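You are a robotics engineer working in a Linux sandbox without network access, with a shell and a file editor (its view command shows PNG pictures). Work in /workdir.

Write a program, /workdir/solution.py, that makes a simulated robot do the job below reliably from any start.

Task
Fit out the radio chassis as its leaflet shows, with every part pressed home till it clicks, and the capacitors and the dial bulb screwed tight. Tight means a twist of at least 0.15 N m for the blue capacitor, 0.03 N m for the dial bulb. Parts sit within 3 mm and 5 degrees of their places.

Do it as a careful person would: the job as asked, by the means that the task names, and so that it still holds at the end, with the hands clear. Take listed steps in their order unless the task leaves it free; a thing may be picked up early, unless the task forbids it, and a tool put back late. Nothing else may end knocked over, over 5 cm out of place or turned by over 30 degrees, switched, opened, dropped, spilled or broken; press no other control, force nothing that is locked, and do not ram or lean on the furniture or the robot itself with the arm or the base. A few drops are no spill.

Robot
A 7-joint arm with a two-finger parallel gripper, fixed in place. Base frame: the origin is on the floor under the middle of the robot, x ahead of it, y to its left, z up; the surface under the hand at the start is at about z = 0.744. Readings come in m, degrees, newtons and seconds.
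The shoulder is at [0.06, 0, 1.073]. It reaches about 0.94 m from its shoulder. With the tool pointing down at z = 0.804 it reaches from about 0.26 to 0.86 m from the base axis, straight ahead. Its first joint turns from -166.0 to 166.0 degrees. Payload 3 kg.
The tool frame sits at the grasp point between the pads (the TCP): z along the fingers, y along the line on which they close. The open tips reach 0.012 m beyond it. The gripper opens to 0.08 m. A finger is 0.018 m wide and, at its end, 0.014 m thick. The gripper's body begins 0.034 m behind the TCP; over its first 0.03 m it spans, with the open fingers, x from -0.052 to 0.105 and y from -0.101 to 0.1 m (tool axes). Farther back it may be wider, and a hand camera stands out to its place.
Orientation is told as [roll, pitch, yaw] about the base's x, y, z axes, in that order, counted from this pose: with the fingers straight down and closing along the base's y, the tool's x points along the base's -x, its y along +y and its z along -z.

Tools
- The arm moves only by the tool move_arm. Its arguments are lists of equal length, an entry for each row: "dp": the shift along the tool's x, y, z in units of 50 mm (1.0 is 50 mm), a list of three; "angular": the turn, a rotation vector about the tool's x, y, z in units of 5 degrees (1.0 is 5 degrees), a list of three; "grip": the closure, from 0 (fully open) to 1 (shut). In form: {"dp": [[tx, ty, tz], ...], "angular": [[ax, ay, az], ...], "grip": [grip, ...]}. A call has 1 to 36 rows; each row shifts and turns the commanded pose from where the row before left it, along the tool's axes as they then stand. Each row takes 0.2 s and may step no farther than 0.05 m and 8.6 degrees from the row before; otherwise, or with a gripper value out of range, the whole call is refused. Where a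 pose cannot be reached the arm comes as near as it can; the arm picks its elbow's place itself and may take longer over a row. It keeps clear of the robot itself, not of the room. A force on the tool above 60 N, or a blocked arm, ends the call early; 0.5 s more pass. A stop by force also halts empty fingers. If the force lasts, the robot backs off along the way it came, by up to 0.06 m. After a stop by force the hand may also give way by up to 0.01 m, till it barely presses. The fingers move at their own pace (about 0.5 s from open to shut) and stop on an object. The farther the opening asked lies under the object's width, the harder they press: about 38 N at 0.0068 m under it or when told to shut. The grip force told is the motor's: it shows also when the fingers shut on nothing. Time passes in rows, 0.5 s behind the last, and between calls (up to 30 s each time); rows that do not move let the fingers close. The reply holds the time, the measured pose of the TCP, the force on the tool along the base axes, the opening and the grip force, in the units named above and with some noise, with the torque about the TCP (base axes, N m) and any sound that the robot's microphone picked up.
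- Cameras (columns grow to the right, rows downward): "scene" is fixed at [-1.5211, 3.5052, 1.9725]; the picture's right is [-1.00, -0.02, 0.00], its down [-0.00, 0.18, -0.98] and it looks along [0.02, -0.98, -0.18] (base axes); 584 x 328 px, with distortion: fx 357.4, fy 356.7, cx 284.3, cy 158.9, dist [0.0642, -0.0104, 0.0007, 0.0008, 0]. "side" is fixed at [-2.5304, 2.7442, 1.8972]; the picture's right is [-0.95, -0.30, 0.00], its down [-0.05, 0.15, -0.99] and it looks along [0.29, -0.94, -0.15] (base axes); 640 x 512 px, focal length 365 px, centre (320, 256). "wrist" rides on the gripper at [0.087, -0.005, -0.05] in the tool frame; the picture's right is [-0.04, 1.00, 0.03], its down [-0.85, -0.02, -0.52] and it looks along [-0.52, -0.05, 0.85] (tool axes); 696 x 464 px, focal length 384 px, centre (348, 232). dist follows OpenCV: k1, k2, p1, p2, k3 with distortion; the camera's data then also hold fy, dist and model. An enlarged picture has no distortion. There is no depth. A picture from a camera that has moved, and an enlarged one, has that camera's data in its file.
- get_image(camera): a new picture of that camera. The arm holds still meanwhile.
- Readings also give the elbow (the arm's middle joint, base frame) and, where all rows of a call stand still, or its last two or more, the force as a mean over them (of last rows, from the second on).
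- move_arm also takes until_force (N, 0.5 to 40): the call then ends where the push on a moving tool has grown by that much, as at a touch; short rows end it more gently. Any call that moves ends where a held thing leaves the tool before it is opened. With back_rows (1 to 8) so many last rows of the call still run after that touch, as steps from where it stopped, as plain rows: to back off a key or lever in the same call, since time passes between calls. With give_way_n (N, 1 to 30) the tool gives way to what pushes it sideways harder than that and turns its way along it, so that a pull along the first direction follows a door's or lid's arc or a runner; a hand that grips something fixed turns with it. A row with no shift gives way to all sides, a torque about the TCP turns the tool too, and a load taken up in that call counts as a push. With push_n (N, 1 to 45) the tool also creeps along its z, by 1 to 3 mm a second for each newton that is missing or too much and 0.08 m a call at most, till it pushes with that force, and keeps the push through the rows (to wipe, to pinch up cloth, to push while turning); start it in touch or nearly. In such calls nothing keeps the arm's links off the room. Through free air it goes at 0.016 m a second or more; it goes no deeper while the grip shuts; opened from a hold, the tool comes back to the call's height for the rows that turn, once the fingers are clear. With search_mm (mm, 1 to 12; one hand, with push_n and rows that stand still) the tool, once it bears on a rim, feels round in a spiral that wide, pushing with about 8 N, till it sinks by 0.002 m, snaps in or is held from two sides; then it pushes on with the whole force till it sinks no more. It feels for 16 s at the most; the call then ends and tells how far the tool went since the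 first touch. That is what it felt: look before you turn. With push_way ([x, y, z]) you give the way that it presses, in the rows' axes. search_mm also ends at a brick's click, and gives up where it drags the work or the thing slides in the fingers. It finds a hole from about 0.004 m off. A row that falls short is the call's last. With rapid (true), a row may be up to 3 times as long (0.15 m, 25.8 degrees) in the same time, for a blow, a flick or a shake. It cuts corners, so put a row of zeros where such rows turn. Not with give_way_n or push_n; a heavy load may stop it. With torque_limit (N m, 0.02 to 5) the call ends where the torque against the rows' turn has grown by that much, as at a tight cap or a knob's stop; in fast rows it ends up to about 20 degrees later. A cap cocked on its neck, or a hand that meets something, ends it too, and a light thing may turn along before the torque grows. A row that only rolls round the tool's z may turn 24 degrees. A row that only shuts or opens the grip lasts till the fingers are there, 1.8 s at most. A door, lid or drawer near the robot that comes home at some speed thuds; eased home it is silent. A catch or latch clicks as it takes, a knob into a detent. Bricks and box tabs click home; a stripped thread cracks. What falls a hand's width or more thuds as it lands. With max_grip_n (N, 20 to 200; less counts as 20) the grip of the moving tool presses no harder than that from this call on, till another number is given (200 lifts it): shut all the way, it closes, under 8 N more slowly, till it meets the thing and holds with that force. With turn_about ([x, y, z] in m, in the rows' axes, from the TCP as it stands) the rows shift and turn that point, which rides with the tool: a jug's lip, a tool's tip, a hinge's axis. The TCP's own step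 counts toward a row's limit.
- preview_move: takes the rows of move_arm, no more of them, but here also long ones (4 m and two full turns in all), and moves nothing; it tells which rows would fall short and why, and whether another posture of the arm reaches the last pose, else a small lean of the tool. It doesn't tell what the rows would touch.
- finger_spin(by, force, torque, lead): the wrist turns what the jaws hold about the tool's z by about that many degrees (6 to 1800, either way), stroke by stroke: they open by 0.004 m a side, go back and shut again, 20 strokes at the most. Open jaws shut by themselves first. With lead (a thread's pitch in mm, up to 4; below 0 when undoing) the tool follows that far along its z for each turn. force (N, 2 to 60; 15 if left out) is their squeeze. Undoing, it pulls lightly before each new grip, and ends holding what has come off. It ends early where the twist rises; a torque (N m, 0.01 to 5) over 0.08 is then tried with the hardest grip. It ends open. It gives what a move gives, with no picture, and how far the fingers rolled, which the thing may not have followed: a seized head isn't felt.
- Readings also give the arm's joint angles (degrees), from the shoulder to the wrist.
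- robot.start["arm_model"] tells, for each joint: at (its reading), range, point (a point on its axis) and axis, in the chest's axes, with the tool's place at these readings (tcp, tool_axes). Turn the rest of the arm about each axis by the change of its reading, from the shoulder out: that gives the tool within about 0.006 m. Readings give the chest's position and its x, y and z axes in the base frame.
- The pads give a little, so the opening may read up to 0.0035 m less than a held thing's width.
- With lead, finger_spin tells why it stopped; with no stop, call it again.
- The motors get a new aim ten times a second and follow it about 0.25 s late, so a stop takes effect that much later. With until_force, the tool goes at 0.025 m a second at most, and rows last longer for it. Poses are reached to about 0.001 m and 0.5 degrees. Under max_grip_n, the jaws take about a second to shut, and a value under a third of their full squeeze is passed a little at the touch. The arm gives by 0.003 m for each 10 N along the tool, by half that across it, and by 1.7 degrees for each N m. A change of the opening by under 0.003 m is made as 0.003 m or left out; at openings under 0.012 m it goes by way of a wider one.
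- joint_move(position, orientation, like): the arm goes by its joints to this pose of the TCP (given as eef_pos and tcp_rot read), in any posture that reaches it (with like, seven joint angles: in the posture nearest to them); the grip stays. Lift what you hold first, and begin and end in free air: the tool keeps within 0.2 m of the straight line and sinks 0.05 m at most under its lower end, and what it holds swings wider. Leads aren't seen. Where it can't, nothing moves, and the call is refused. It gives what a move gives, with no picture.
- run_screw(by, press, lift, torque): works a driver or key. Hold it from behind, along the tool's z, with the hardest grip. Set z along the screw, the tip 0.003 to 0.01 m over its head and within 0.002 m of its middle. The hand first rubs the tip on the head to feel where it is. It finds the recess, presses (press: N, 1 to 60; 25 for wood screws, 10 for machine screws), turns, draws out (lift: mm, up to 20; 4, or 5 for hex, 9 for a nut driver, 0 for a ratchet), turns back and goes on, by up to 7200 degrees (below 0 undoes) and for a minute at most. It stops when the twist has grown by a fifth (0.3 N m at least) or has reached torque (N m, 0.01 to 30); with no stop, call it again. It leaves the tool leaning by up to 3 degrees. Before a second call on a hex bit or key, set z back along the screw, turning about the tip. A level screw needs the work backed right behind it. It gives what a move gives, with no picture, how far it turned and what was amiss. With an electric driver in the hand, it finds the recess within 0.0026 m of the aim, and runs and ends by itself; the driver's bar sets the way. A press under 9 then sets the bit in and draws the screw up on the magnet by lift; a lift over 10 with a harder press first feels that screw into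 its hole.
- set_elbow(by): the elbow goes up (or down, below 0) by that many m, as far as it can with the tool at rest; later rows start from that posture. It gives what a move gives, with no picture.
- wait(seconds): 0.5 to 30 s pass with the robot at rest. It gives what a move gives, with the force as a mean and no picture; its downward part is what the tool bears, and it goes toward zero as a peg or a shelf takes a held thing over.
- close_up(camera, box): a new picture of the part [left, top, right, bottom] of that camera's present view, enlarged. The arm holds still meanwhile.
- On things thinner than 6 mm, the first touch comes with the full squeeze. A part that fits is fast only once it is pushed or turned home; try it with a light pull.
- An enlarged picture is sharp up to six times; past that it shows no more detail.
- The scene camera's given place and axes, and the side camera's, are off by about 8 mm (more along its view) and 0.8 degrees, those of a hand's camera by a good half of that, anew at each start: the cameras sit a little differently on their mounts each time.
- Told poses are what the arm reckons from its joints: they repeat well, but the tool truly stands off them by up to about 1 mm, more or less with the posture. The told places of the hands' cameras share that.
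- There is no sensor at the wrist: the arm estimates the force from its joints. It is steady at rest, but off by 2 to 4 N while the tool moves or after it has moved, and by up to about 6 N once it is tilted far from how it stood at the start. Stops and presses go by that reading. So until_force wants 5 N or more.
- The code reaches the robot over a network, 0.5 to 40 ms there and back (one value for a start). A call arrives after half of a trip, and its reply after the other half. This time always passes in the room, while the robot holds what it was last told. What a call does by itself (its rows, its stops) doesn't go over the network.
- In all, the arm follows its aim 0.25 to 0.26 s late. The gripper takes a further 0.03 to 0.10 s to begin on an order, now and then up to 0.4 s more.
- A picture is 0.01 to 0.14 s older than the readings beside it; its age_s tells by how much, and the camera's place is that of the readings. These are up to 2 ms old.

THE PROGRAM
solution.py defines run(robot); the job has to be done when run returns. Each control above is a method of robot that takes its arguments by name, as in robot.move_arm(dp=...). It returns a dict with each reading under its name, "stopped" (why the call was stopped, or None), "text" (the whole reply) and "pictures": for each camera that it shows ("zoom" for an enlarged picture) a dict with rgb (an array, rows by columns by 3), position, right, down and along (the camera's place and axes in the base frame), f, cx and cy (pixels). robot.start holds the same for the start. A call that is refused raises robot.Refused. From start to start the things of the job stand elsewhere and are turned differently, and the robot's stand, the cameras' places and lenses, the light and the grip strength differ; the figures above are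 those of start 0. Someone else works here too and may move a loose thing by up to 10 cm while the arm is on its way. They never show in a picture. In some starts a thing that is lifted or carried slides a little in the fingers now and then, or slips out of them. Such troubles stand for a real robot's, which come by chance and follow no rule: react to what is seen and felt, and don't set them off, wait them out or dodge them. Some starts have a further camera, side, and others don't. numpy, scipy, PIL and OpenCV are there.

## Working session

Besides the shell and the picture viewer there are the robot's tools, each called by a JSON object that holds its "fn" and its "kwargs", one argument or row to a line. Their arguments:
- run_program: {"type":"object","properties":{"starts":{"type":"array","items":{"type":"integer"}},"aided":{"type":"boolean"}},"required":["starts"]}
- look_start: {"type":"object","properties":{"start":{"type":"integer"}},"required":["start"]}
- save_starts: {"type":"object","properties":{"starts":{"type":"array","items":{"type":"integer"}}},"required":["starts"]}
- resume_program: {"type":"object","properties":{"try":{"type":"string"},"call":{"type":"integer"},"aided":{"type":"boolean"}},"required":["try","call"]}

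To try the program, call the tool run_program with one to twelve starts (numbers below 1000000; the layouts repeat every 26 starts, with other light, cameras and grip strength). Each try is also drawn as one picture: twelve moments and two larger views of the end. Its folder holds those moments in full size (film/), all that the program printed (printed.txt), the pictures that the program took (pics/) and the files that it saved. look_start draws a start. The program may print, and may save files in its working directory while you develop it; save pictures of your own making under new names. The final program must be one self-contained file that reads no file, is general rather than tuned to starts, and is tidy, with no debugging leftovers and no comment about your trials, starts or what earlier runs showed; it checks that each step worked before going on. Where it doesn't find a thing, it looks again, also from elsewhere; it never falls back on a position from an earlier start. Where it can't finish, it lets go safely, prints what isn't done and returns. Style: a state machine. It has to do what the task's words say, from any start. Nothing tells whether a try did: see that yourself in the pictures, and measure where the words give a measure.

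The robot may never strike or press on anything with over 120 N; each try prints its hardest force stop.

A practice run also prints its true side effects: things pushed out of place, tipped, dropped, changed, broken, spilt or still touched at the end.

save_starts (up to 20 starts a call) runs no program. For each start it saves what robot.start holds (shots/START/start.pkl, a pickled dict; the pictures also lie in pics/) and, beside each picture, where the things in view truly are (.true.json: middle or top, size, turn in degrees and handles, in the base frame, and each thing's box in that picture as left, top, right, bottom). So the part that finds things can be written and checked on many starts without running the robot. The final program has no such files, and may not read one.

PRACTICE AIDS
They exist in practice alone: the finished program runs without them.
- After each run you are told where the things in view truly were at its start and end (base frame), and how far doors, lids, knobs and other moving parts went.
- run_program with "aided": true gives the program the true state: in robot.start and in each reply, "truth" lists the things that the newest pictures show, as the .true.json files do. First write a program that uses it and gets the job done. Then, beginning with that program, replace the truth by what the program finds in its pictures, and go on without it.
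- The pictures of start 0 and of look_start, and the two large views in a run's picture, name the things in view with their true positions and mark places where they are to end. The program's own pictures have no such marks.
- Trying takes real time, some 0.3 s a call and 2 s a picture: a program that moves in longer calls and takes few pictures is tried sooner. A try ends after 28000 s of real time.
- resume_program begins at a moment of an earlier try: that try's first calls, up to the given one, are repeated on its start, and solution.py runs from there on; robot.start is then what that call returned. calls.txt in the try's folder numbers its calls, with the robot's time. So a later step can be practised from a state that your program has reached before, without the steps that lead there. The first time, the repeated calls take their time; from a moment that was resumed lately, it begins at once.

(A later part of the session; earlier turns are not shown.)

```bash
cd /workdir && cat src/42_search.py
```

```text
# ---------------------------------------------------------------- finding loose things

HOLDER_HALF, HOLDER_TOP, HOLE_FLOOR, CRADLE_AXIS = (60, 135), 16, 8, 29.3
CLIPPED = ("fuse", "aerial rod")


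class Layers:
    """Several views laid over each other on planes above the table; what lies in a plane comes out sharp."""
    STEP, RISE = 2 * MM, 5 * MM

    def __init__(self, views, origin, yaw, x_range, y_range):
        self.views, self.grid = views, Grid(origin, turn("z", yaw), x_range, y_range, self.STEP)

    def patches(self, height):
        """For each view: the cells that it shows well, their tones, and where and how steeply it sees them."""
        for view in self.views:
            above = view.eye[2] - self.grid.corner[2]
            cells, grid = self.grid.window(view.eye + view.axes[:, 2] * above / 2, max(0.75 * above, 0.22))
            if min(grid.shape) > 8:
                yield cells, *view.rectify(grid, height), view.steepness(grid)

    def edges(self, height):
        total, weights = np.zeros(self.grid.shape, np.complex64), np.full(self.grid.shape, 0.02, np.float32)
        for cells, tone, valid, steepness in self.patches(height):
            total[cells] += steepness ** 5 * edge_field(tone, valid, 0.06, 0.6)
            weights[cells] += steepness ** 5 * valid
        return total / weights

    def agreement(self, height):
        """How well the fine detail of the views agrees."""
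        total = np.zeros(self.grid.shape + (3,), np.float32)
        squares, weights, weight_squares = np.zeros((3,) + self.grid.shape, np.float32)
        for cells, tone, valid, steepness in self.patches(height):
            detail = cv2.GaussianBlur(tone, (0, 0), 0.6) - cv2.GaussianBlur(tone, (7, 7), 1.6)
            energy = cv2.transform(detail * detail, np.ones((1, 3)))
            weight = cv2.erode(valid.astype(np.uint8), np.ones((7, 7))) * steepness ** 3
            gain = weight / np.sqrt(cv2.blur(energy, (5, 5)) + 0.02 ** 2)
            total[cells] += detail * cv2.merge([gain] * 3)
            squares[cells] += energy * gain ** 2
            weights[cells] += weight
            weight_squares[cells] += weight ** 2
        shared = cv2.transform(total * total, np.ones((1, 3))) - squares
        return cv2.GaussianBlur(shared / (weights ** 2 - weight_squares + 0.3), (0, 0), 1.5)


def find_holders(layers, scale):
    size = MM * scale
    outline = box_outline(*np.array(HOLDER_HALF) * size / layers.STEP, 1)
    score, angle = match_outline(layers.edges(HOLDER_TOP * size), *outline, range(180), 0.7)
    yaw, (x, y) = azimuth(layers.grid.axes[:, 0]), HOLDER_HALF
    return [Block(Placement(layers.grid.point(*cell), yaw + angle[cell], scale), (-x, x), (-y, y), HOLDER_TOP)
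            for cell in peaks(score, 0.27, 45, 2)]


class Clutter:
    """Whatever else rises from the table, as one solid."""
    LEVELS = np.arange(0, 0.046, 0.004)

    def __init__(self, layers, scene):
        self.grid, points = layers.grid, layers.grid.points()
        best = np.argmax([layers.agreement(level) + (0.08 if level == 0 else -level) for level in self.LEVELS], 0)
        heights = self.LEVELS[cv2.medianBlur(best.astype(np.uint8), 5)]
        known = scene.to_solids(points + 0.01 * UP, 0.02) < 0.012
        raised = (heights > 0.006) & ~known & (scene.table.margins(points).min(-1) > 0.04)
        raised = ndimage.binary_opening(ndimage.binary_fill_holes(raised), cv2.getStructuringElement(cv2.MORPH_ELLIPSE, (7, 7)))
        raised = ndimage.binary_erosion(raised)
        raised[0, 0] = True
        aside, nearest = ndimage.distance_transform_edt(~raised, return_indices=True)
        self.aside = self.grid.step * np.float32(aside - ndimage.distance_transform_edt(raised))
        self.tops = np.float32(ndimage.maximum_filter(heights * raised, 5)[tuple(nearest)] + 2 * MM)
        low, high = points.min((0, 1)), points.max((0, 1)) + UP * self.tops.max()
        self.centre, self.extent = (high + low) / 2, (high - low) / 2

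    def distance(self, points):
        cells = tuple(np.clip(np.round(c).astype(int), 0, n - 1) for c, n in zip(self.grid.cell(points), self.grid.shape))
        return corner_distance(self.aside[cells], points[:, 2] - self.grid.corner[2] - self.tops[cells])


def resting_ways(kind):
    """For each way to rest: the top that bears the part, the heights of its middle and of its clearest outline,
    and that outline's radius if the part stands."""
    ways = [(top, floor * kind.mm + kind.radius, floor * kind.mm + kind.radius, None)
            for top, floor in ((0, 0), (HOLDER_TOP, HOLDER_TOP), (PLATE_TOP, PLATE_TOP + 4))]
    if kind.name in CLIPPED:
        return ways + [(HOLDER_TOP, CRADLE_AXIS * kind.mm, CRADLE_AXIS * kind.mm, None)]
    shoulder, radius = kind.profile[kind.profile[:, 1] > 0.95 * kind.radius][-1]
    for top, floor in ((0, 0), (HOLDER_TOP, HOLE_FLOOR), (HOLDER_TOP, HOLDER_TOP)):
        middle = floor * kind.mm + kind.length / 2
        ways.append((top, middle, middle + shoulder, radius))
    return ways


def propose_parts(layers, kinds, scene):
    """Parts at all poses at which their outline from above shows in the layers."""
    points, mm = layers.grid.points(), kinds[0].mm
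    tops = np.select([scene.table.margins(points).min(-1) < 0]
                     + [scene.to_solids(points + UP * height * mm, MM) < 0 for height in (70, 30, 8, 0.1)],
                     [-1, -1, PLATE_TOP, HOLDER_TOP, -1])
    ways = [(round(level / layers.RISE), kind, top, middle, radius)
            for kind in kinds for top, middle, level, radius in resting_ways(kind)]
    for level in {way[0] for way in ways}:
        edges = layers.edges(level * layers.RISE)
        for _, kind, top, middle, radius in (way for way in ways if way[0] == level):
            if radius:
                corners, angles = radius * np.exp(2j * np.pi * np.arange(24) / 24), [0]
            else:
                half = kind.profile[1:-1] @ [1, 1j]
                corners, angles = np.append(half, half[::-1].conj()), range(0, 360, 8)
            score, angle = match_outline(edges, *polygon_outline(corners / layers.STEP, 0.7), angles, 0.6)
            for cell in peaks(score * (tops == top), 0.25, 3, 30):
                axis = UP if radius else layers.grid.axes @ heading(angle[cell])
                for end in (1, -1):
                    yield Part(kind, points[cell] + middle * UP, end * axis, score[cell])


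def best_views(views, part, count):
    """The steepest views that show the whole part."""
    order = np.argsort(-unit(np.reshape([v.eye for v in views], (-1, 3)) - part.centre)[:, 2])
    points = part.at(np.array([-0.5, 0, 0.5]) * part.kind.length)
    return list(islice((views[i] for i in order if views[i].sees(points).all()), count))


def verify(views, part, white, scene, reaches=(0.005, 0.002)):
    """The part fitted to the views, with a score for both its outline and its colours."""
    views = best_views(views, part, 5)
    if len(views) < 2:
        return replace(part, score=0.0)
    spread = [0.004, 0.004, 0.0002, 0.01, 0.01, 0] if abs(part.axis[2]) > 0.95 else [0.004, 0.004, 0.002, 0.05, 0.05, 0.15]
    fitted = fit_part(views, part, np.diag(spread), reaches, scene.hidden)
    return replace(fitted, score=fitted.score * colour_match(views, fitted, white, scene.hidden))


def overlap(a, b):
    return np.linalg.norm(a.centre - b.centre) < 0.1 and min(a.distance(b.skin()).min(), b.distance(a.skin()).min(), a.distance(b.centre[None])[0]) < -3 * MM


def find_parts(layers, kinds, counts, white, scene, expected=()):
    """The loose parts that the layers' views show best, at most so many of each kind."""
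    candidates = {name: [] for name, count in counts.items() if count}
    for part in propose_parts(layers, [kinds[name] for name in candidates], scene):
        part.score *= colour_match(best_views(layers.views, part, 3)[::2], part, white)
        candidates[part.kind.name].append(part)
    likely = [part for name, parts in candidates.items()
              for part in sorted(parts, key=lambda p: -p.score)[:6 + 6 * counts[name]] if part.score > 0.08]
    fitted = [verify(layers.views, part, white, scene) for part in likely + list(expected)]
    find_parts.debug = fitted
    found = []
    for part in sorted(fitted, key=lambda p: -p.score * p.kind.radius ** 0.2):
        spare = sum(other.kind is part.kind for other in found) < counts[part.kind.name]
        if part.score > 0.2 and spare and not any(overlap(part, other) for other in found):
            found.append(part)
    return found
```

```bash
cd /workdir && cat src/50_arm.py src/60_plan.py
```

```text
# ---------------------------------------------------------------- the arm

FULL_OPENING = 0.08
TIP, HALF_FINGER = 0.0129, 0.009
FINGER_BOXES = [((-9, 9), (0, 14), (-5, 12.9)), ((-10.5, 10.5), (0, 26), (-34, -5))]
BODY_BOXES = [((-22, 22), (-101, 101), (-60, -34)), ((-32, 32), (-102, 102), (-100, -60)),
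              ((-52, -22), (-20, 20), (-82, -46)),  # the plug behind
              ((32, 98), (-20, 20), (-85, -51)), ((98, 110), (-20, 20), (-85, -68)),  # the camera
              ((-45, 70), (-70, 45), (-140, -104))]  # the flange
EASY_JOINTS = np.radians([(-120, 120), (-50, 92), (-1, 1), (42, 162), (-125, 125), (8, 165), (-200, 110)])


@dataclass
class Pose:
    """Place and axes (as columns) of the tool, or a stack of them."""
    position: np.ndarray
    axes: np.ndarray

    def __getitem__(self, index):
        return Pose(self.position[index], self.axes[index])

    def __len__(self):
        return len(self.position)

    def shifted(self, by):
        position = self.position + by
        return Pose(position, np.broadcast_to(self.axes, position.shape + (3,)))

    def world(self, points):
        return points @ np.swapaxes(self.axes, -1, -2) + self.position[..., None, :]

    def to_world(self, part):
        return replace(part, centre=self.position + self.axes @ part.centre, axis=self.axes @ part.axis)

    def to_tool(self, part):
        return replace(part, centre=(part.centre - self.position) @ self.axes, axis=part.axis @ self.axes)


def join(poses):
    return Pose(np.concatenate([p.position.reshape(-1, 3) for p in poses]),
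                np.concatenate([p.axes.reshape(-1, 3, 3) for p in poses]))


def box_skins(boxes, step):
    """Points (m) on the sides and the far end of boxes given in mm."""
    skins = []
    for box in boxes:
        points = np.array(list(product(*(np.linspace(*r, int(np.ceil(np.ptp(r) / step)) + 1) for r in box))))
        skins.append(points[np.isin(points[:, 0], box[0]) | np.isin(points[:, 1], box[1]) | (points[:, 2] == box[2][1])])
    return np.concatenate(skins) * MM


FINGER, BODY, ROUGH_BODY = box_skins(FINGER_BOXES, 7.5), box_skins(BODY_BOXES, 14), box_skins(BODY_BOXES, 34)


def fingers(opening):
    """Points on both fingers in the tool's axes, for one opening or for each of many."""
    one = FINGER + np.multiply.outer(opening, [[0, 0.5, 0]])
    return np.concatenate([one, one * [1, -1, 1]], -2)


class ArmModel:
    """The arm's kinematics, for many postures at once. Postures are planned with the elbow up."""
    BALL_RADII = np.array([0.06, 0.055, 0.055, 0.055, 0.052, 0.05, 0.05, 0.05])

    def __init__(self, start):
        model, chest = start["arm_model"], np.array(start["chest position"])
        self.zero = np.radians(model["at"])
        self.pivots, self.axes = np.array(model["point"]) + chest, unit(np.array(model["axis"]))
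        self.tool = Pose(np.array(model["tcp"]) + chest, np.array(model["tool_axes"]).T)
        self.crosses = np.cross(np.eye(3), self.axes[:, None])

    def forward(self, joints):
        """The tool's poses, and a point and a direction for each joint's axis."""
        rotation, shift, pivots, axes = np.tile(np.eye(3), (len(joints), 1, 1)), 0, [], []
        for angle, pivot, axis, cross in zip((joints - self.zero).T[..., None, None], self.pivots, self.axes, self.crosses):
            pivots.append(rotation @ pivot + shift)
            axes.append(rotation @ axis)
            rotation = rotation @ (np.eye(3) + np.sin(angle) * cross + (1 - np.cos(angle)) * (cross @ cross))
            shift = pivots[-1] - rotation @ pivot
        tool = Pose(rotation @ self.tool.position + shift, rotation @ self.tool.axes)
        return tool, np.stack(pivots, 1), np.stack(axes, 1)

    def solve(self, poses, joints, rounds=14):
        """Postures near the given ones for the poses, and whether they reach them."""
        free = np.arange(7) != 2
        for _ in range(rounds):
            tool, pivots, axes = self.forward(joints)
            miss = np.hstack([poses.position - tool.position, 0.15 * np.cross(tool.axes, poses.axes, axis=1).sum(2)])
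            slopes = np.concatenate([np.cross(axes, tool.position[:, None] - pivots), 0.3 * axes], 2) * free[:, None]
            step = (slopes @ np.linalg.solve(np.swapaxes(slopes, 1, 2) @ slopes + 1e-4 * np.eye(6), miss[..., None]))[..., 0]
            joints = joints + step / np.maximum(1, np.abs(step).max(1, keepdims=True) / 0.5)
            joints[:, 3] = np.clip(joints[:, 3], 0.55, 3.0)
        return joints, np.linalg.norm(miss, axis=1) < MM

    def first_guess(self, poses):
        """A posture that has the poses' orientations and is bent toward them."""
        joints = np.tile([0.0, 0.5, 0.0, 1.7, 0.0, 0.0, 0.0], (len(poses), 1))
        joints[:, 0] = np.radians(azimuth(poses.position - 0.2 * poses.axes[..., 2] - SHOULDER))
        tool, _, axes = self.forward(joints)
        wrist = np.stack([np.cross(axes[:, 5], axes[:, 4]), axes[:, 5], axes[:, 4]], 2)
        m = np.swapaxes(wrist, 1, 2) @ poses.axes @ np.swapaxes(tool.axes, 1, 2) @ wrist
        joints[:, 4] = np.arctan2(m[:, 1, 2], np.maximum(m[:, 0, 2], 0.3))
        joints[:, 5] = np.maximum(np.arccos(np.clip(m[:, 2, 2], -1, 1)), 0.5)
        joints[:, 6] = np.arctan2(m[:, 1, 0] - m[:, 0, 1], m[:, 0, 0] + m[:, 1, 1]) - joints[:, 4]
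        return joints

    def postures(self, poses):
        """A posture for each pose and how strained it is; the strain is infinite where none is found."""
        joints, reached = self.solve(poses, self.first_guess(poses))
        middle, half = EASY_JOINTS.mean(1), np.ptp(EASY_JOINTS, axis=1) / 2
        joints = (joints - middle + np.pi) % (2 * np.pi) - np.pi + middle
        use = np.abs(joints - middle) / half
        return joints, np.where(reached & (use.max(1) <= 1), (use ** 6).sum(1), np.inf)

    def clearance(self, joints, scene):
        """How far the forearm and the wrist stay from the scene."""
        _, pivots, axes = self.forward(joints)
        elbow, wrist, last, side = pivots[:, 3], pivots[:, 5], pivots[:, 6], axes[:, 5]
        knuckle = last + axes[:, 6] * ((wrist - last) * axes[:, 6]).sum(1, keepdims=True)
        balls = [(elbow + wrist) / 2, wrist - 0.1 * axes[:, 4] + 0.06 * side, wrist, wrist + 0.04 * side,
                 wrist + 0.082 * side, knuckle - 0.04 * axes[:, 6], knuckle, knuckle + 0.06 * axes[:, 6]]
        return (scene.clearance(np.stack(balls, 1), 0.12) - self.BALL_RADII).min(1)


def to_column(points):
    """How far points stay from the robot's own column."""
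    return flat_distance(points, SHOULDER) - 0.14


class Setback(Exception):
    """A step has not worked; the program looks again and starts it anew."""


class Arm:
    """Moves the tool and keeps the newest readings."""

    def __init__(self, robot):
        self.robot, self.model = robot, ArmModel(robot.start)
        self.opening, self.clicks = FULL_OPENING, 0
        self.note(robot.start)

    def note(self, reply):
        axes = Rotation.from_euler("xyz", reply["tcp_rot"], degrees=True).as_matrix() @ TOOL_DOWN
        self.pose = Pose(np.array(reply["eef_pos"], float), axes)
        self.joints = np.radians(reply["joint angles"])
        self.width, self.force = reply["grip_width"], np.array(reply["ft_force"], float)
        self.stopped = reply.get("stopped") or ""
        heard = [line for line in reply.get("text", "").splitlines() if "heard" in line]
        self.clicks += any("snap" in line or "click" in line for line in heard)

    def call(self, control, **arguments):
        try:
            self.note(getattr(self.robot, control)(**arguments))
        except self.robot.Refused as refusal:
            raise Setback(f"{control} was refused: {refusal}") from refusal

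    def rows(self, shifts, turns, **options):
        closure = float(np.clip(1 - self.opening / FULL_OPENING, 0, 1))
        self.call("move_arm", dp=(shifts / 0.05).tolist(), angular=(np.degrees(turns) / 5).tolist(),
                  grip=[closure] * len(shifts), **options)

    def rest(self, rows=1, **options):
        self.rows(np.zeros((rows, 3)), np.zeros((rows, 3)), **options)

    def set_opening(self, opening):
        self.opening = min(opening, FULL_OPENING)
        self.rest(2)

    def follow(self, way, speed, **options):
        """Goes through the poses at about that speed (m/s), gently at both ends, unless something stops it."""
        way = join([self.pose, way])
        turns = Rotation.from_matrix(way.axes)
        legs = np.maximum(np.linalg.norm(np.diff(way.position, axis=0), axis=1) / (0.2 * speed),
                          (turns[:-1].inv() * turns[1:]).magnitude() / np.radians(min(8, 60 * speed)))
        run = np.append(0, np.cumsum(legs + 1e-6))
        ramp = 1 + int(speed / 0.08)
        count = int(np.ceil(run[-1])) + ramp - 1
        pace = np.minimum(np.minimum(np.arange(count), np.arange(count)[::-1]) + 1, ramp)
        at = np.append(0, np.cumsum(pace)) / pace.sum() * run[-1]
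        places, turns = np.stack([np.interp(at, run, c) for c in way.position.T], 1), Slerp(run, turns)(at)
        shifts, twists = turns[:-1].inv().apply(np.diff(places, axis=0)), (turns[:-1].inv() * turns[1:]).as_rotvec()
        for first in range(0, count, 36):
            self.rows(shifts[first:first + 36], twists[first:first + 36], **options)
            if self.stopped:
                break

    def miss(self, pose):
        """How far the tool is from the pose, counting a degree as a millimetre."""
        angle = Rotation.from_matrix(self.pose.axes.T @ pose.axes).magnitude()
        return max(np.linalg.norm(self.pose.position - pose.position), np.degrees(angle) * MM)

    def raise_elbow(self):
        joints, strain = self.model.postures(join([self.pose]))
        planned, present = self.model.forward(np.vstack([joints, self.joints]))[1][:, 3, 2]
        if np.isfinite(strain[0]) and planned > present + 0.015:
            self.call("set_elbow", by=float(planned - present))

    def plan_way(self, goal, joints, scene, load):
        """A way that rises, swings over by the joints and ends above the goal, keeping the load's points clear."""
        share = np.linspace(0, 1, 31)[:, None]
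        postures = self.joints + share * (joints - self.joints)
        swing = self.model.forward(postures)[0]
        swing = swing.shifted((1 - share) * (self.pose.position - swing.position[0])
                              + share * (goal.position - swing.position[-1]))
        lowest = scene.height(swing.world(load)).min(1)
        between = np.interp(share[:, 0], (0, 1), lowest[[0, -1]])
        home = scene.table.frame.world([0, 450, 0])
        inward = unit((home - swing.position) * [1, 1, 0]) * np.minimum(1, 5 * np.minimum(share, 1 - share))
        best, best_lack = None, np.inf
        for level, pull in sorted(product((0.06, 0.09, 0.12, 0.15, 0.18, 0.24, 0.32), (0, 0.04, 0.1, 0.18)), key=sum):
            way = swing.shifted(np.outer(np.maximum(between, level) - lowest, UP) + pull * inward)
            points = way.world(load)
            bent, reached = self.model.solve(way, postures, 6)
            around = np.minimum(scene.to_walls(points), to_column(points)).min(1)
            gaps = [scene.to_solids(points, 0.03).min(1) - 0.02, around - min(0.025, *around[[0, -1]]) + MM,
                    self.model.clearance(bent, scene) - 0.015, np.where(reached, 0, -0.008)]
            lack = -np.min(gaps)
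            if lack < best_lack - MM:
                best, best_lack = way, lack
            if lack <= 0:
                break
        if best_lack > 0.012:
            raise Setback("no clear way leads there")
        return best

    def glide(self, way, speed):
        """A move through free air, which nothing should stop."""
        self.follow(way, speed)
        if self.stopped:
            raise Setback(self.stopped)

    def swing_over(self, goal, scene, held=None):
        """Brings the tool, with the part that it may hold, to a clear place straight above the goal."""
        joints, strain = self.model.postures(join([goal]))
        if np.isinf(strain[0]):
            raise Setback("the place is out of reach")
        load = np.concatenate([ROUGH_BODY, fingers(self.opening)] + ([held.skin()[::7]] if held else []))
        way, speed = self.plan_way(goal, joints[0], scene, load), 0.13 if held else 0.2
        if self.miss(way[0]) > 5 * MM:
            self.glide(way[0], speed)
        if self.miss(way[-1]) > 2 * MM or self.miss(way[15]) > 2 * MM:
            self.glide(way, speed)
        self.raise_elbow()
        if self.miss(way[-1]) > 8 * MM:
            raise Setback("the arm fell short")


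class Camera:
    """The camera on the hand."""

    def __init__(self, arm):
        self.arm, self.mount_error = arm, np.zeros(6)
        view = self.view(arm.robot.start["pictures"]["wrist"])
        self.mount = Pose((view.eye - arm.pose.position) @ arm.pose.axes,
                          Rotation.from_matrix(arm.pose.axes.T @ view.axes).as_matrix())

    def view(self, picture):
        return View(picture, self.arm.pose, self.arm.width, self.mount_error)

    def shoot(self):
        self.arm.call("wait", seconds=0.5)
        return self.view(self.arm.robot.get_image(camera="wrist")["pictures"]["wrist"])

    def aimed(self, eyes, target, rolls, pitches):
        """Poses that show the target that many degrees above the middle, the picture's foot toward the roll."""
        along = unit(target - eyes)
        right = unit(np.cross(heading(rolls), along))
        axes = np.stack([right, np.cross(along, right), along], -1) @ turn("x", -pitches) @ self.mount.axes.T
        return Pose(eyes - axes @ self.mount.position, axes)

    def look(self, scene, target, offset, rolls=range(0, 360, 15), pitches=(3, 15)):
        """A view of the target from as near that offset as the arm gets with ease; a list of one or none."""
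        pull, lift, roll, pitch = np.array(list(product((0, 0.02, 0.05, 0.09, 0.15, 0.24), (0, 0.05, 0.11), rolls, pitches))).T
        inward = unit((scene.table.frame.world([0, 450, 0]) - target - offset) * [1, 1, 0])
        poses = self.aimed(target + offset + np.outer(pull, inward) + np.outer(lift, UP), target, roll, pitch)
        joints, strain = self.arm.model.postures(poses)
        points = poses.world(np.concatenate([ROUGH_BODY, fingers(self.arm.opening)[::4]]))
        gap = np.minimum.reduce([scene.clearance(points), to_column(points), scene.height(points) - 0.07]).min(1)
        gap = np.minimum(gap, self.arm.model.clearance(joints, scene))
        cost = strain + 30 * (pull + lift) + 0.6 * np.linalg.norm(joints - self.arm.joints, axis=1) + 0.01 * pitch
        cost[gap < 0.03] = np.inf
        if np.isinf(cost.min()):
            return []
        pose = poses[np.argmin(cost)]
        self.arm.swing_over(pose, scene)
        if self.arm.miss(pose) > 0.01:
            self.arm.glide(pose, 0.15)
        return [self.shoot()]
# ---------------------------------------------------------------- choosing grasps and places

# Heights over the foot (design mm) at which parts are gripped: from the top, then from the side, the best first.
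GRIPS = {"dial bulb": (31, (30.5, 23)), "fuse": (None, (19,)), "aerial rod": (None, (50, 35, 65)),
         "capacitor": (64, (56, 48, 38, 26)), "glass valve": (49, (46, 38, 28, 17)), "coil": (56, (50, 44, 35, 23)),
         "screening can": (61, (54, 46, 36, 26)), **dict.fromkeys(PRINTED_VALVES, (77, (49, 45)))}
FIT, STAND, LAY = range(3)


@dataclass
class Grasp:
    """How to take a part, and whether it can then be fitted, stood up, or only laid down elsewhere."""
    pose: Pose
    opening: float
    width: float
    use: int
    cost: float

    def way_out(self):
        """The steepest direction along the pads."""
        closing = self.pose.axes[:, 1]
        return unit(UP - closing[2] * closing)


def shortfall(gap, least, ample):
    return np.where(gap < least * MM, np.inf, 5 * (np.maximum(ample - gap / MM, 0) / (ample - least)) ** 2)


def tightness(poses, openings, scene):
    """The cost of the hand's nearness to things; infinite where it does not fit."""
    tips, body = poses.world(fingers(openings)), poses.world(BODY)
    return (0.3 * shortfall(scene.height(tips).min(1), 1, 3) + 0.3 * shortfall(scene.height(body).min(1), 3, 9)
            + shortfall(scene.to_solids(tips, 0.006).min(1), 0.7, 6)
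            + shortfall(scene.to_solids(body, 0.012).min(1), 3, 12)
            + shortfall(np.minimum(scene.to_walls(body[:, ::3]), to_column(body[:, ::3])).min(1), 8, 30))


def choose(arm, scene, poses, openings, cost):
    """Index and total cost of the best pose that is within reach and clear; the cost is infinite if none is."""
    joints, strain = arm.model.postures(poses)
    cost = cost + 0.6 * strain + 0.1 * np.linalg.norm(joints - arm.joints, axis=1)
    openings, order = np.broadcast_to(openings, cost.shape), np.argsort(cost)
    totals = np.full(len(cost) + 1, np.inf)
    for some in np.split(order, range(60, len(order), 60)):
        if not len(some) or cost[some[0]] >= totals.min():
            break
        totals[some] = (cost[some] + tightness(poses[some], openings[some], scene)
                        + shortfall(arm.model.clearance(joints[some], scene), 12, 40))
    return np.argmin(totals), totals.min()


def finger_reach(lean):
    """How far a finger's lowest corner passes the grasp point toward the axis of a part."""
    return TIP * np.cos(np.radians(lean)) + HALF_FINGER * np.abs(np.sin(np.radians(lean)))


def grasp_shapes(part):
    """Rows of use, lean toward the part's top, twist, height, distance from the axis, width and cost."""
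    kind, lies = part.kind, abs(part.axis[2]) < 0.7
    top, sides = GRIPS[kind.name]
    bites = np.maximum([kind.radius - 3 * MM, 0.35 * kind.radius], 3.2 * MM) if lies else [np.inf]
    if kind.name == "aerial rod":
        bites[0] = 7 * MM
    hand = np.concatenate([FINGER, BODY])
    for lean, twist, (rank, grip), (shallow, bite) in product((50, 45, 40, 35, 20, 10, 0, -10, -20, -35, -45), (0, 180),
                                                              enumerate(sides), enumerate(bites)):
        height, offset = grip * kind.mm - kind.length / 2, max(finger_reach(lean) - bite, 0)
        use, cost = LAY, 7 + abs(lean) / 45 + 30 * abs(height)
        over_foot = grip * kind.mm + (hand @ (turn("y", lean) @ TOOL_DOWN @ turn("z", twist))[0]).min()
        if kind.name == "fuse" and abs(lean) == 20:
            use, cost, height = FIT, 0, np.sign(lean) * 2 * MM
        elif kind.name == "aerial rod" and abs(lean) <= 20 and rank == 0:
            use, cost = FIT, abs(lean) / 15
        elif top and lean >= 35 and over_foot > 3.5 * MM:
            use, cost = STAND, abs(lean - 46) / 10 + 0.3 * (rank + shortfall(over_foot, 3, 12)) + (0 if lies else 5)
        yield use, lean, twist, height, offset, 2 * kind.radius, cost + 1.5 * shallow
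    if lies:
        for twist, (shallow, bite) in product((90, 270), enumerate(bites)):
            yield LAY, 0, twist, 0, TIP - bite, kind.length, 8.5 + shallow
    elif top:
        height = top * kind.mm - kind.length / 2
        yield FIT, 90, 0, height, 0, 2 * kind.radius_at(height - 8 * MM), 0


def plan_grasp(arm, scene, part, failed=(), uses=(FIT, STAND, LAY)):
    """The best grasp for the part that is unlike the failed poses, or None."""
    rolls = range(-36, 37, 9) if abs(part.axis[2]) < 0.7 else range(0, 360, 10)
    options = np.array([(*shape, roll, gap) for shape in grasp_shapes(part) if shape[0] in uses
                        for roll in rolls for gap in (7 * MM, 3 * MM) if shape[5] + 2 * gap < FULL_OPENING])
    use, lean, twist, height, offset, width, cost, roll, gap = options.reshape(-1, 9).T
    rolled = part.frame() @ turn("x", roll)
    poses = Pose(part.at(height) + offset[:, None] * rolled[..., 2], rolled @ turn("y", lean) @ TOOL_DOWN @ turn("z", twist))
    cost = cost + 7 * np.abs(poses.axes[:, 2, 1]) + 1.5 * (gap < 5 * MM)
    for pose in failed:
        unlike = np.linalg.norm(poses.position - pose.position, axis=1) / 0.012 + angle_between(poses.axes[..., 2], pose.axes[:, 2]) / 25
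        cost = cost + 5 * np.exp(-unlike ** 2) * (poses.axes[..., 1] @ pose.axes[:, 1]) ** 2
    steep = np.flatnonzero(poses.axes[:, 2, 2] < -0.55)
    best, total = choose(arm, scene.without(part), poses[steep], (width + 2 * gap)[steep], cost[steep])
    if np.isinf(total):
        return None
    best = steep[best]
    plan_grasp.debug = options[best]
    return Grasp(poses[best], width[best] + 2 * gap[best], width[best], int(use[best]), total)
```

```bash
cd /workdir && cat dev/util.py dev/q1.py dev/t19.py dev/t22.py dev/build.sh dev/pr.sh; ls dev data data/hand runs | head -150
```

```text
import sys,pickle,time
sys.path.insert(0,'/workdir/dev')
import os
if os.path.exists("/workdir/pics/m.png"): os.remove("/workdir/pics/m.png")
from lib import *
import lib
np.set_printoptions(suppress=True,linewidth=200,precision=4)
def load(s):
    D=pickle.load(open(f'/workdir/data/s{s}.pkl','rb'))
    for a,b in zip(D['S'],D['S'][1:]):
        if 'p' not in b: b['p']=a['p']; b['rpy']=a['rpy']
    return D
def mkview(x,err=np.zeros(6)):
    return DV(x['pic'],Pose(np.array(x['p']),Rotation.from_euler('xyz',x['rpy'],degrees=True).as_matrix()@TOOL_DOWN),x.get('w',0.08),err)
def views(D,tags,err=np.zeros(6)): return [mkview(x,err) for x in D['S'] if x['tag'] in tags]
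def tr(D,n): return [t for t in D['T'] if t['name']==n]
def tile(ims,cols,out='/workdir/pics/m.png'):
    H=max(i.shape[0] for i in ims);W=max(i.shape[1] for i in ims)
    ims=[cv2.copyMakeBorder(i,0,H-i.shape[0],0,W-i.shape[1],0) for i in ims]
    while len(ims)%cols: ims.append(np.zeros_like(ims[0]))
    cv2.imwrite(out,np.vstack([np.hstack(ims[i:i+cols]) for i in range(0,len(ims),cols)]))
def bgr(rgb): return np.ascontiguousarray(np.clip(rgb[...,::-1]*255,0,255).astype(np.uint8))
NAMES={'dial bulb':'dial bulb','white fuse':'fuse','black aerial rod':'aerial rod','red valve':'red valve','gold valve':'gold valve','grey valve':'grey valve','blue capacitor':'capacitor','small glass valve':'glass valve','copper coil':'coil','screening can':'screening can'}
def crop(v,part,size=150,label='',gain=1.2):
    u=v.project(part.centre); r=(part.kind.length*0.6+0.006)*v.f/((part.centre-v.eye)@v.axes[:,2]); k=size/2/r
    M=np.float32([[k,0,size/2-k*u[0]],[0,k,size/2-k*u[1]]]); im=cv2.warpAffine(bgr(v.rgb*gain),M,(size,size))
    for p in v.project(part.outline(v.eye)[0]):
        x,y=np.round(M@[*p,1]).astype(int)
        if 0<=x<size and 0<=y<size: im[y,x]=(0,255,0)
    cv2.putText(im,label,(2,11),0,0.38,(255,255,255),1); return im
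def pmap(f,xs):
    import multiprocessing as mp
    cv2.setNumThreads(1)
    with mp.get_context('fork').Pool(2) as p: return p.map(f,xs,1)

class DV(View):
    def __init__(s,pic,*a): View.__init__(s,pic,*a); s.raw=pic['rgb']
    @property
    def rgb(s): return s.raw/255
NEW=[100,101,102,105,106,107,109,111,119]
def world(D):
    c=Placement(**D['cal'][0]); T=Table(Placement(**D['table'][0]),*D['table'][1:]); K=[Placement(**k) for k in D['cards']]
    return c,D['cal'][1],Scene(T,chassis_blocks(c)+[card_block(k) for k in K])
def untone(t): return np.exp(t@np.linalg.inv(TONE_MIX.T))-0.08
def mosaic(V,g,lift=0.012,p=15):
    acc=0;n=1e-30
    for v in V:
        w,m=v.rectify(g,lift); m=m*v.steepness(g).astype(float)**p; acc=acc+w*m[...,None]; n=n+m
    return bgr(untone(acc/n[...,None])*1.2*(n>1e-29)[...,None])
import pickle
np.set_printoptions(suppress=True,linewidth=200,precision=3)
def run(robot):
    arm=Arm(robot); cam=Camera(arm); S=[]; T={}; tag=['find']
    gi=robot.get_image
    def shoot():
        arm.call('wait',seconds=0.5); d=gi(camera='wrist')
        S.append(dict(tag=tag[0],pic=d['pictures']['wrist'],p=arm.pose.position,rpy=Rotation.from_matrix(arm.pose.axes@TOOL_DOWN).as_euler('xyz',degrees=True),q=np.degrees(arm.joints),w=arm.width))
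        for t in d.get('truth') or []: T[(t['name'],tuple(np.round(t['centre'],2)))]=t
        return cam.view(S[-1]['pic'])
    cam.shoot=shoot
    re=arm.raise_elbow
    def re2():
        q=np.degrees(arm.joints); p=arm.pose; re()
        if abs(q[2])>12: print('  elbow',tag[0],q.round(),np.degrees(arm.joints).round(),round(arm.miss(p),4),arm.stopped)
    def look(*a,**k):
        try: v=cam.look(scene,*a,**k)
        except Setback as e: print('setback',tag,e,np.degrees(arm.joints).round()); return []
        if not v: print('no view',tag,a)
        return v
    try:
        high=arm.pose.shifted(UP*(1.22-arm.pose.position[2])); arm.glide(high,0.15); arm.raise_elbow(); F=[]
        for yaw in (0,70,-70):
            arm.glide(Pose(high.position,turn('z',yaw)@high.axes),0.2); F.append(cam.shoot())
        c,sc=max((spot_chassis(v,ROUGH_TABLE_Z,(0.95,)) for v in F),key=lambda f:f[1]); b=azimuth(c.origin)
        tag[0]='over'; O=[]
        for az in (-55,0,55):
            eye=0.33*heading(b)+1.33*UP; arm.glide(cam.aimed(eye,eye+0.5*heading(b+az)-UP,b+az,0.0),0.2); arm.raise_elbow(); O.append(cam.shoot())
        SP=[.02,.02,.01,.1,.03]
        c,_,n=fit_chassis(O,c,RIMS,0.02,SP)
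        W=WoodMap(F+O,c); table=find_table(W,b); cards=find_cards(W,table)
        scene=Scene(table,chassis_blocks(c)+[card_block(k) for k in cards]); ahead=table.frame.yaw+90
        tag[0]='cal'; V=[]
        for roll,side,height in ((90,0.06,0.22),(0,0.1,0.2),(0,-0.06,0.3),(-80,0.06,0.22),(180,0.06,0.22)):
            V+=look(c.world([0,0,45]),height*UP-side*heading(b+roll),b+roll+np.arange(-30,31,10))
        tag[0]='grid'
        for i,y in enumerate(table.low[1]+np.array([0.58,0.43,0.28,0.13])):
            for x in np.arange(table.high[0]-0.12-0.07*(i%2),-0.66,-0.16)[::(-1)**i]:
                p=table.frame.world([x/MM,y/MM,0])
                if flat_distance(p,SHOULDER)<0.98: V+=look(p,0.38*UP)
        e=np.zeros(6)
        for marks,reach in ((RIMS,.02),(MARKS,.003),(MARKS,.0015)): c,e,n=fit_chassis(V+O,c,marks,reach,SP,e)
        cam.mount_error=e; print('cal',n)
        for v in F: v.correct(e)
        W=WoodMap(F+O+V,c); table=find_table(W,b); cards=find_cards(W,table)
        scene=Scene(table,chassis_blocks(c)+[card_block(k) for k in cards])
        card=min(cards,key=lambda k:flat_distance(k.origin,c.origin)); tag[0]='leaf'
        for v in look(card.world([60,-40,100]),0.28*UP-0.22*heading(card.yaw+90),card.yaw+90+np.arange(-20,21,10)): print(read_plan(v,card))
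        names=('dial bulb','white fuse','black aerial rod','red valve','gold valve','grey valve','blue capacitor','small glass valve','copper coil','screening can')
        P=[]
        for t in T.values():
            if t['name'] in names and all(np.linalg.norm(np.array(t['centre'])-u['centre'])>0.01 for u in P): P.append(t)
        for i,t in enumerate(sorted(P,key=lambda t:azimuth(np.array(t['centre'])))):
            tag[0]='close'; n=len(S)
            for a in (0,120,240): look(np.array(t['centre']),0.21*UP+0.075*heading(t['yaw']+a))
            for x in S[n:]: x['target']=t['centre']
    finally:
        P=[]
        for t in T.values():
            if all(t['name']!=u['name'] or np.linalg.norm(np.array(t['centre'])-u['centre'])>0.01 for u in P): P.append(t)
        st={k:v for k,v in robot.start.items() if k!='pictures'}; st['pictures']={'wrist':robot.start['pictures']['wrist']}
        pickle.dump(dict(S=S,T=P,start=st,cal=(vars(c),cam.mount_error),table=(vars(table.frame),table.low,table.high),cards=[vars(k) for k in cards]),open('survey.pkl','wb')); print(len(S),'pictures')
from util import *
COUNTS={'dial bulb':1,'fuse':1,'aerial rod':1,'red valve':1,'gold valve':1,'grey valve':1,'capacitor':2,'glass valve':3,'coil':2,'screening can':3}
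def one(s):
    D=load(s)
    if s>=100: c,e,sc=world(D)
    else:
        c,e=pickle.load(open('data/cal.pkl','rb'))[s]; T,K=pickle.load(open('data/room.pkl','rb'))[s]; sc=Scene(T,chassis_blocks(c)+[card_block(k) for k in K])
    V=views(D,['grid','cal'],e); T=sc.table; t0=time.process_time()
    L=Layers(V,T.frame.origin,T.frame.yaw,(-0.72,T.high[0]),(T.low[1],T.high[1])); H=find_holders(L,c.scale); sc.solids+=H; t1=time.process_time()
    K={n:Kind(n,c.scale) for n in PROFILES}; w=plate_tone(V,c); F=find_parts(L,K,COUNTS,w,sc); t2=time.process_time()
    o=[f'{s} {t1-t0:.0f}+{t2-t1:.0f}s']
    for t in D['T']:
        if 'holder' in t['name']:
            h=min(H,key=lambda h:flat_distance(h.centre,t['centre'])); o.append(f"H{flat_distance(h.centre,t['centre'])*1000:.0f}/{(h.frame.yaw-t['yaw']+90)%180-90:.0f}")
    TT=[t for t in D['T'] if t['name'] in NAMES]; ok=lambda p:any(NAMES[t['name']]==p.kind.name and np.linalg.norm(p.centre-t['centre'])<0.005 for t in TT)
    for t in TT:
        if not any(p.kind.name==NAMES[t['name']] and np.linalg.norm(p.centre-t['centre'])<0.005 for p in F):
            o.append(f"MISS {t['name']} {t['tilt']} {max([p.score for p in find_parts.debug if p.kind.name==NAMES[t['name']] and np.linalg.norm(p.centre-t['centre'])<0.005],default=0):.2f}")
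    o+=[f'FALSE {p.kind.name} {p.score:.2f}' for p in F if not ok(p)]
    o+=[f'low {p.kind.name} {p.score:.2f}' for p in sorted(filter(ok,F),key=lambda p:p.score)[:2]]
    B=[p for p in find_parts.debug if not any(overlap(p,q) for q in F if ok(q))]
    o+=[f'bg {p.kind.name} {p.score:.2f}' for p in sorted(B,key=lambda p:-p.score)[:1]]
    o+=[f'rival {a} {b} {r:.2f}' for r,a,b in sorted([(p.score/q.score,p.kind.name,q.kind.name) for p in find_parts.debug for q in F if ok(q) and p.kind is not q.kind and overlap(p,q)])[-1:]]
    print(' | '.join(o),flush=True)
    pickle.dump(([(p.kind.name,p.centre,p.axis,p.score) for p in F],H),open(f'data/found{s}.pkl','wb'))
    return [crop(v,p,120,f'{s} {p.kind.name[:6]} {p.score:.2f}') for p in sorted(filter(ok,F),key=lambda p:p.score)[:2]+sorted(B,key=lambda p:-p.score)[:5:2] for v in (best_views(V,p,5)*2)[:5:2]]
if __name__=='__main__': tile(sum(pmap(one,[int(a) for a in sys.argv[1:]] or NEW),[]),15)
from util import *
import types
ORDER=[('dial bulb',(-55,0,48.5)),('fuse',(-118,0,62)),('aerial rod',(-105,64,102)),('gold valve',(5,0,48.5)),('grey valve',(45.8,64,48.5)),('red valve',(-12.2,64,48.5))]+[(n,(*p,48.5)) for n,k in(('capacitor','capacitor'),('glass valve','glass'),('coil','coil'),('screening can','glass')) for p in SOCKETS[k]]
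def one(s):
    D=load(s)
    if s>=100: c,e,sc=world(D)
    else:
        c,e=pickle.load(open('data/cal.pkl','rb'))[s]; T,K=pickle.load(open('data/room.pkl','rb'))[s]; sc=Scene(T,chassis_blocks(c)+[card_block(k) for k in K])
    F,H=pickle.load(open(f'data/found{s}.pkl','rb')); K={n:Kind(n,c.scale) for n in PROFILES}; T=sc.table
    F=[Part(K[n],p,a) for n,p,a,_ in F]; sc.solids+=H+F
    V=views(D,['grid','cal'],e); L=Layers(V,T.frame.origin,T.frame.yaw,(-0.72,T.high[0]),(T.low[1],T.high[1])); C=Clutter(L,sc)
    if s>=100: sc.solids.append(C)
    else: sc.solids+=[Block(Placement(np.array([*t['centre'][:2],T.frame.origin[2]]),t['yaw'],1),(-500*t['size'][0],500*t['size'][0]),(-500*t['size'][1],500*t['size'][1]),1000*t['size'][2]) for t in D['T'] if 'block' in t['name'] or 'wedge' in t['name']]
    im=mosaic(V,L.grid); im[(C.aside>0)&(C.aside<.003)]=(0,255,0)
    arm=Arm(types.SimpleNamespace(start=D['start'])); o=[str(s)]; t0=time.process_time()
    seats=[Part(K[n],c.world(p),heading(c.yaw)) if n in CLIPPED else Part(K[n],c.world(p)+UP*K[n].length/2,UP) for n,p in ORDER]
    for p in F:
        i=max(i for i,(n,_) in enumerate(ORDER) if n==p.kind.name); later=Scene(T,[x for x in sc.solids if not(isinstance(x,Part) and x.kind.name in [n for n,_ in ORDER[:i]] and x.kind is not p.kind)]+seats[:i])
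        g=plan_grasp(arm,later,p)
        if g is None or g.cost>6:
            d=plan_grasp.debug; g0=plan_grasp(arm,sc,p); f=lambda g,d:'NONE' if g is None else f'u{g.use} c{g.cost:.0f} l{d[1]:.0f} t{d[2]:.0f} r{d[7]:.0f}'
            o.append(f'{p.kind.name[:6]} {f(g,d)} (now {f(g0,plan_grasp.debug)})'); cv2.circle(im,np.int32(L.grid.cell(p.centre))[::-1],22,(0,0,255) if g is None else (255,255,0))
    print(' | '.join(o),round(time.process_time()-t0),flush=True); im=im[::-1][60:].copy(); cv2.putText(im,str(s),(5,20),0,0.7,(255,255,255),2); return im
tile(pmap(one,[int(a) for a in sys.argv[1:]] or NEW),3)
#!/bin/bash
# usage: build.sh [extra files]; writes dev/lib.py and solution.py
cd /workdir; python3 - "$@" <<'P'
import glob,sys
s='\n\n\n'.join(open(f).read().strip('\n') for f in sorted(glob.glob('src/*.py')))+'\n'
open('dev/lib.py','w').write(s)
if sys.argv[1:]!=['-']: open('solution.py','w').write(s+''.join('\n\n'+open(f).read() for f in sys.argv[1:]))
P
#!/bin/bash
d=$(ls -d /workdir/runs/* | tail -1); [ -n "$1" ] && d=$1
sed -e 's/joints allow a turn about the tool.s z of: \[[^]]*\]//g; s/the force on the tool changed by as much as was asked; the commanded pose now lies on the row.s line, as far along as the tool got/UF/g; s/\/ stopped in row [0-9]*: UF//' $d/printed.txt | cut -c1-600
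data:
cal.pkl
cal0.pkl
details0.pkl
found100.pkl
found101.pkl
found102.pkl
found105.pkl
found106.pkl
found107.pkl
found109.pkl
found111.pkl
found119.pkl
hand
parts0.pkl
room.pkl
s0.pkl
s1.pkl
s10.pkl
s100.pkl
s101.pkl
s102.pkl
s105.pkl
s106.pkl
s107.pkl
s109.pkl
s11.pkl
s111.pkl
s119.pkl
s12.pkl
s13.pkl
s14.pkl
s15.pkl
s16.pkl
s17.pkl
s2.pkl
s3.pkl
s4.pkl
s5.pkl
s6.pkl
s7.pkl
s8.pkl
s9.pkl
true_parts.pkl

data/hand:
a.pkl
b.pkl
c52.pkl

dev:
base.py
build.sh
chk.py
leaf.py
leaf2.py
lib.py
mont.py
p1.py
p2.py
p3.py
p4.py
p5.py
ph.py
pr.sh
q1.py
r1.py
t1.py
t10.py
t11.py
t12.py
t13.py
t14.py
t15.py
t16.py
t17.py
t18.py
t19.py
t2.py
t20.py
t21.py
t22.py
t3.py
t4.py
t5.py
t6.py
t7.py
t8.py
t9.py
t_cal.py
util.py

runs:
020_start18
020_start19
020_start27
020_start29
020_start30
020_start31
020_start32
020_start33
020_start34
020_start35
020_start37
020_start39
```

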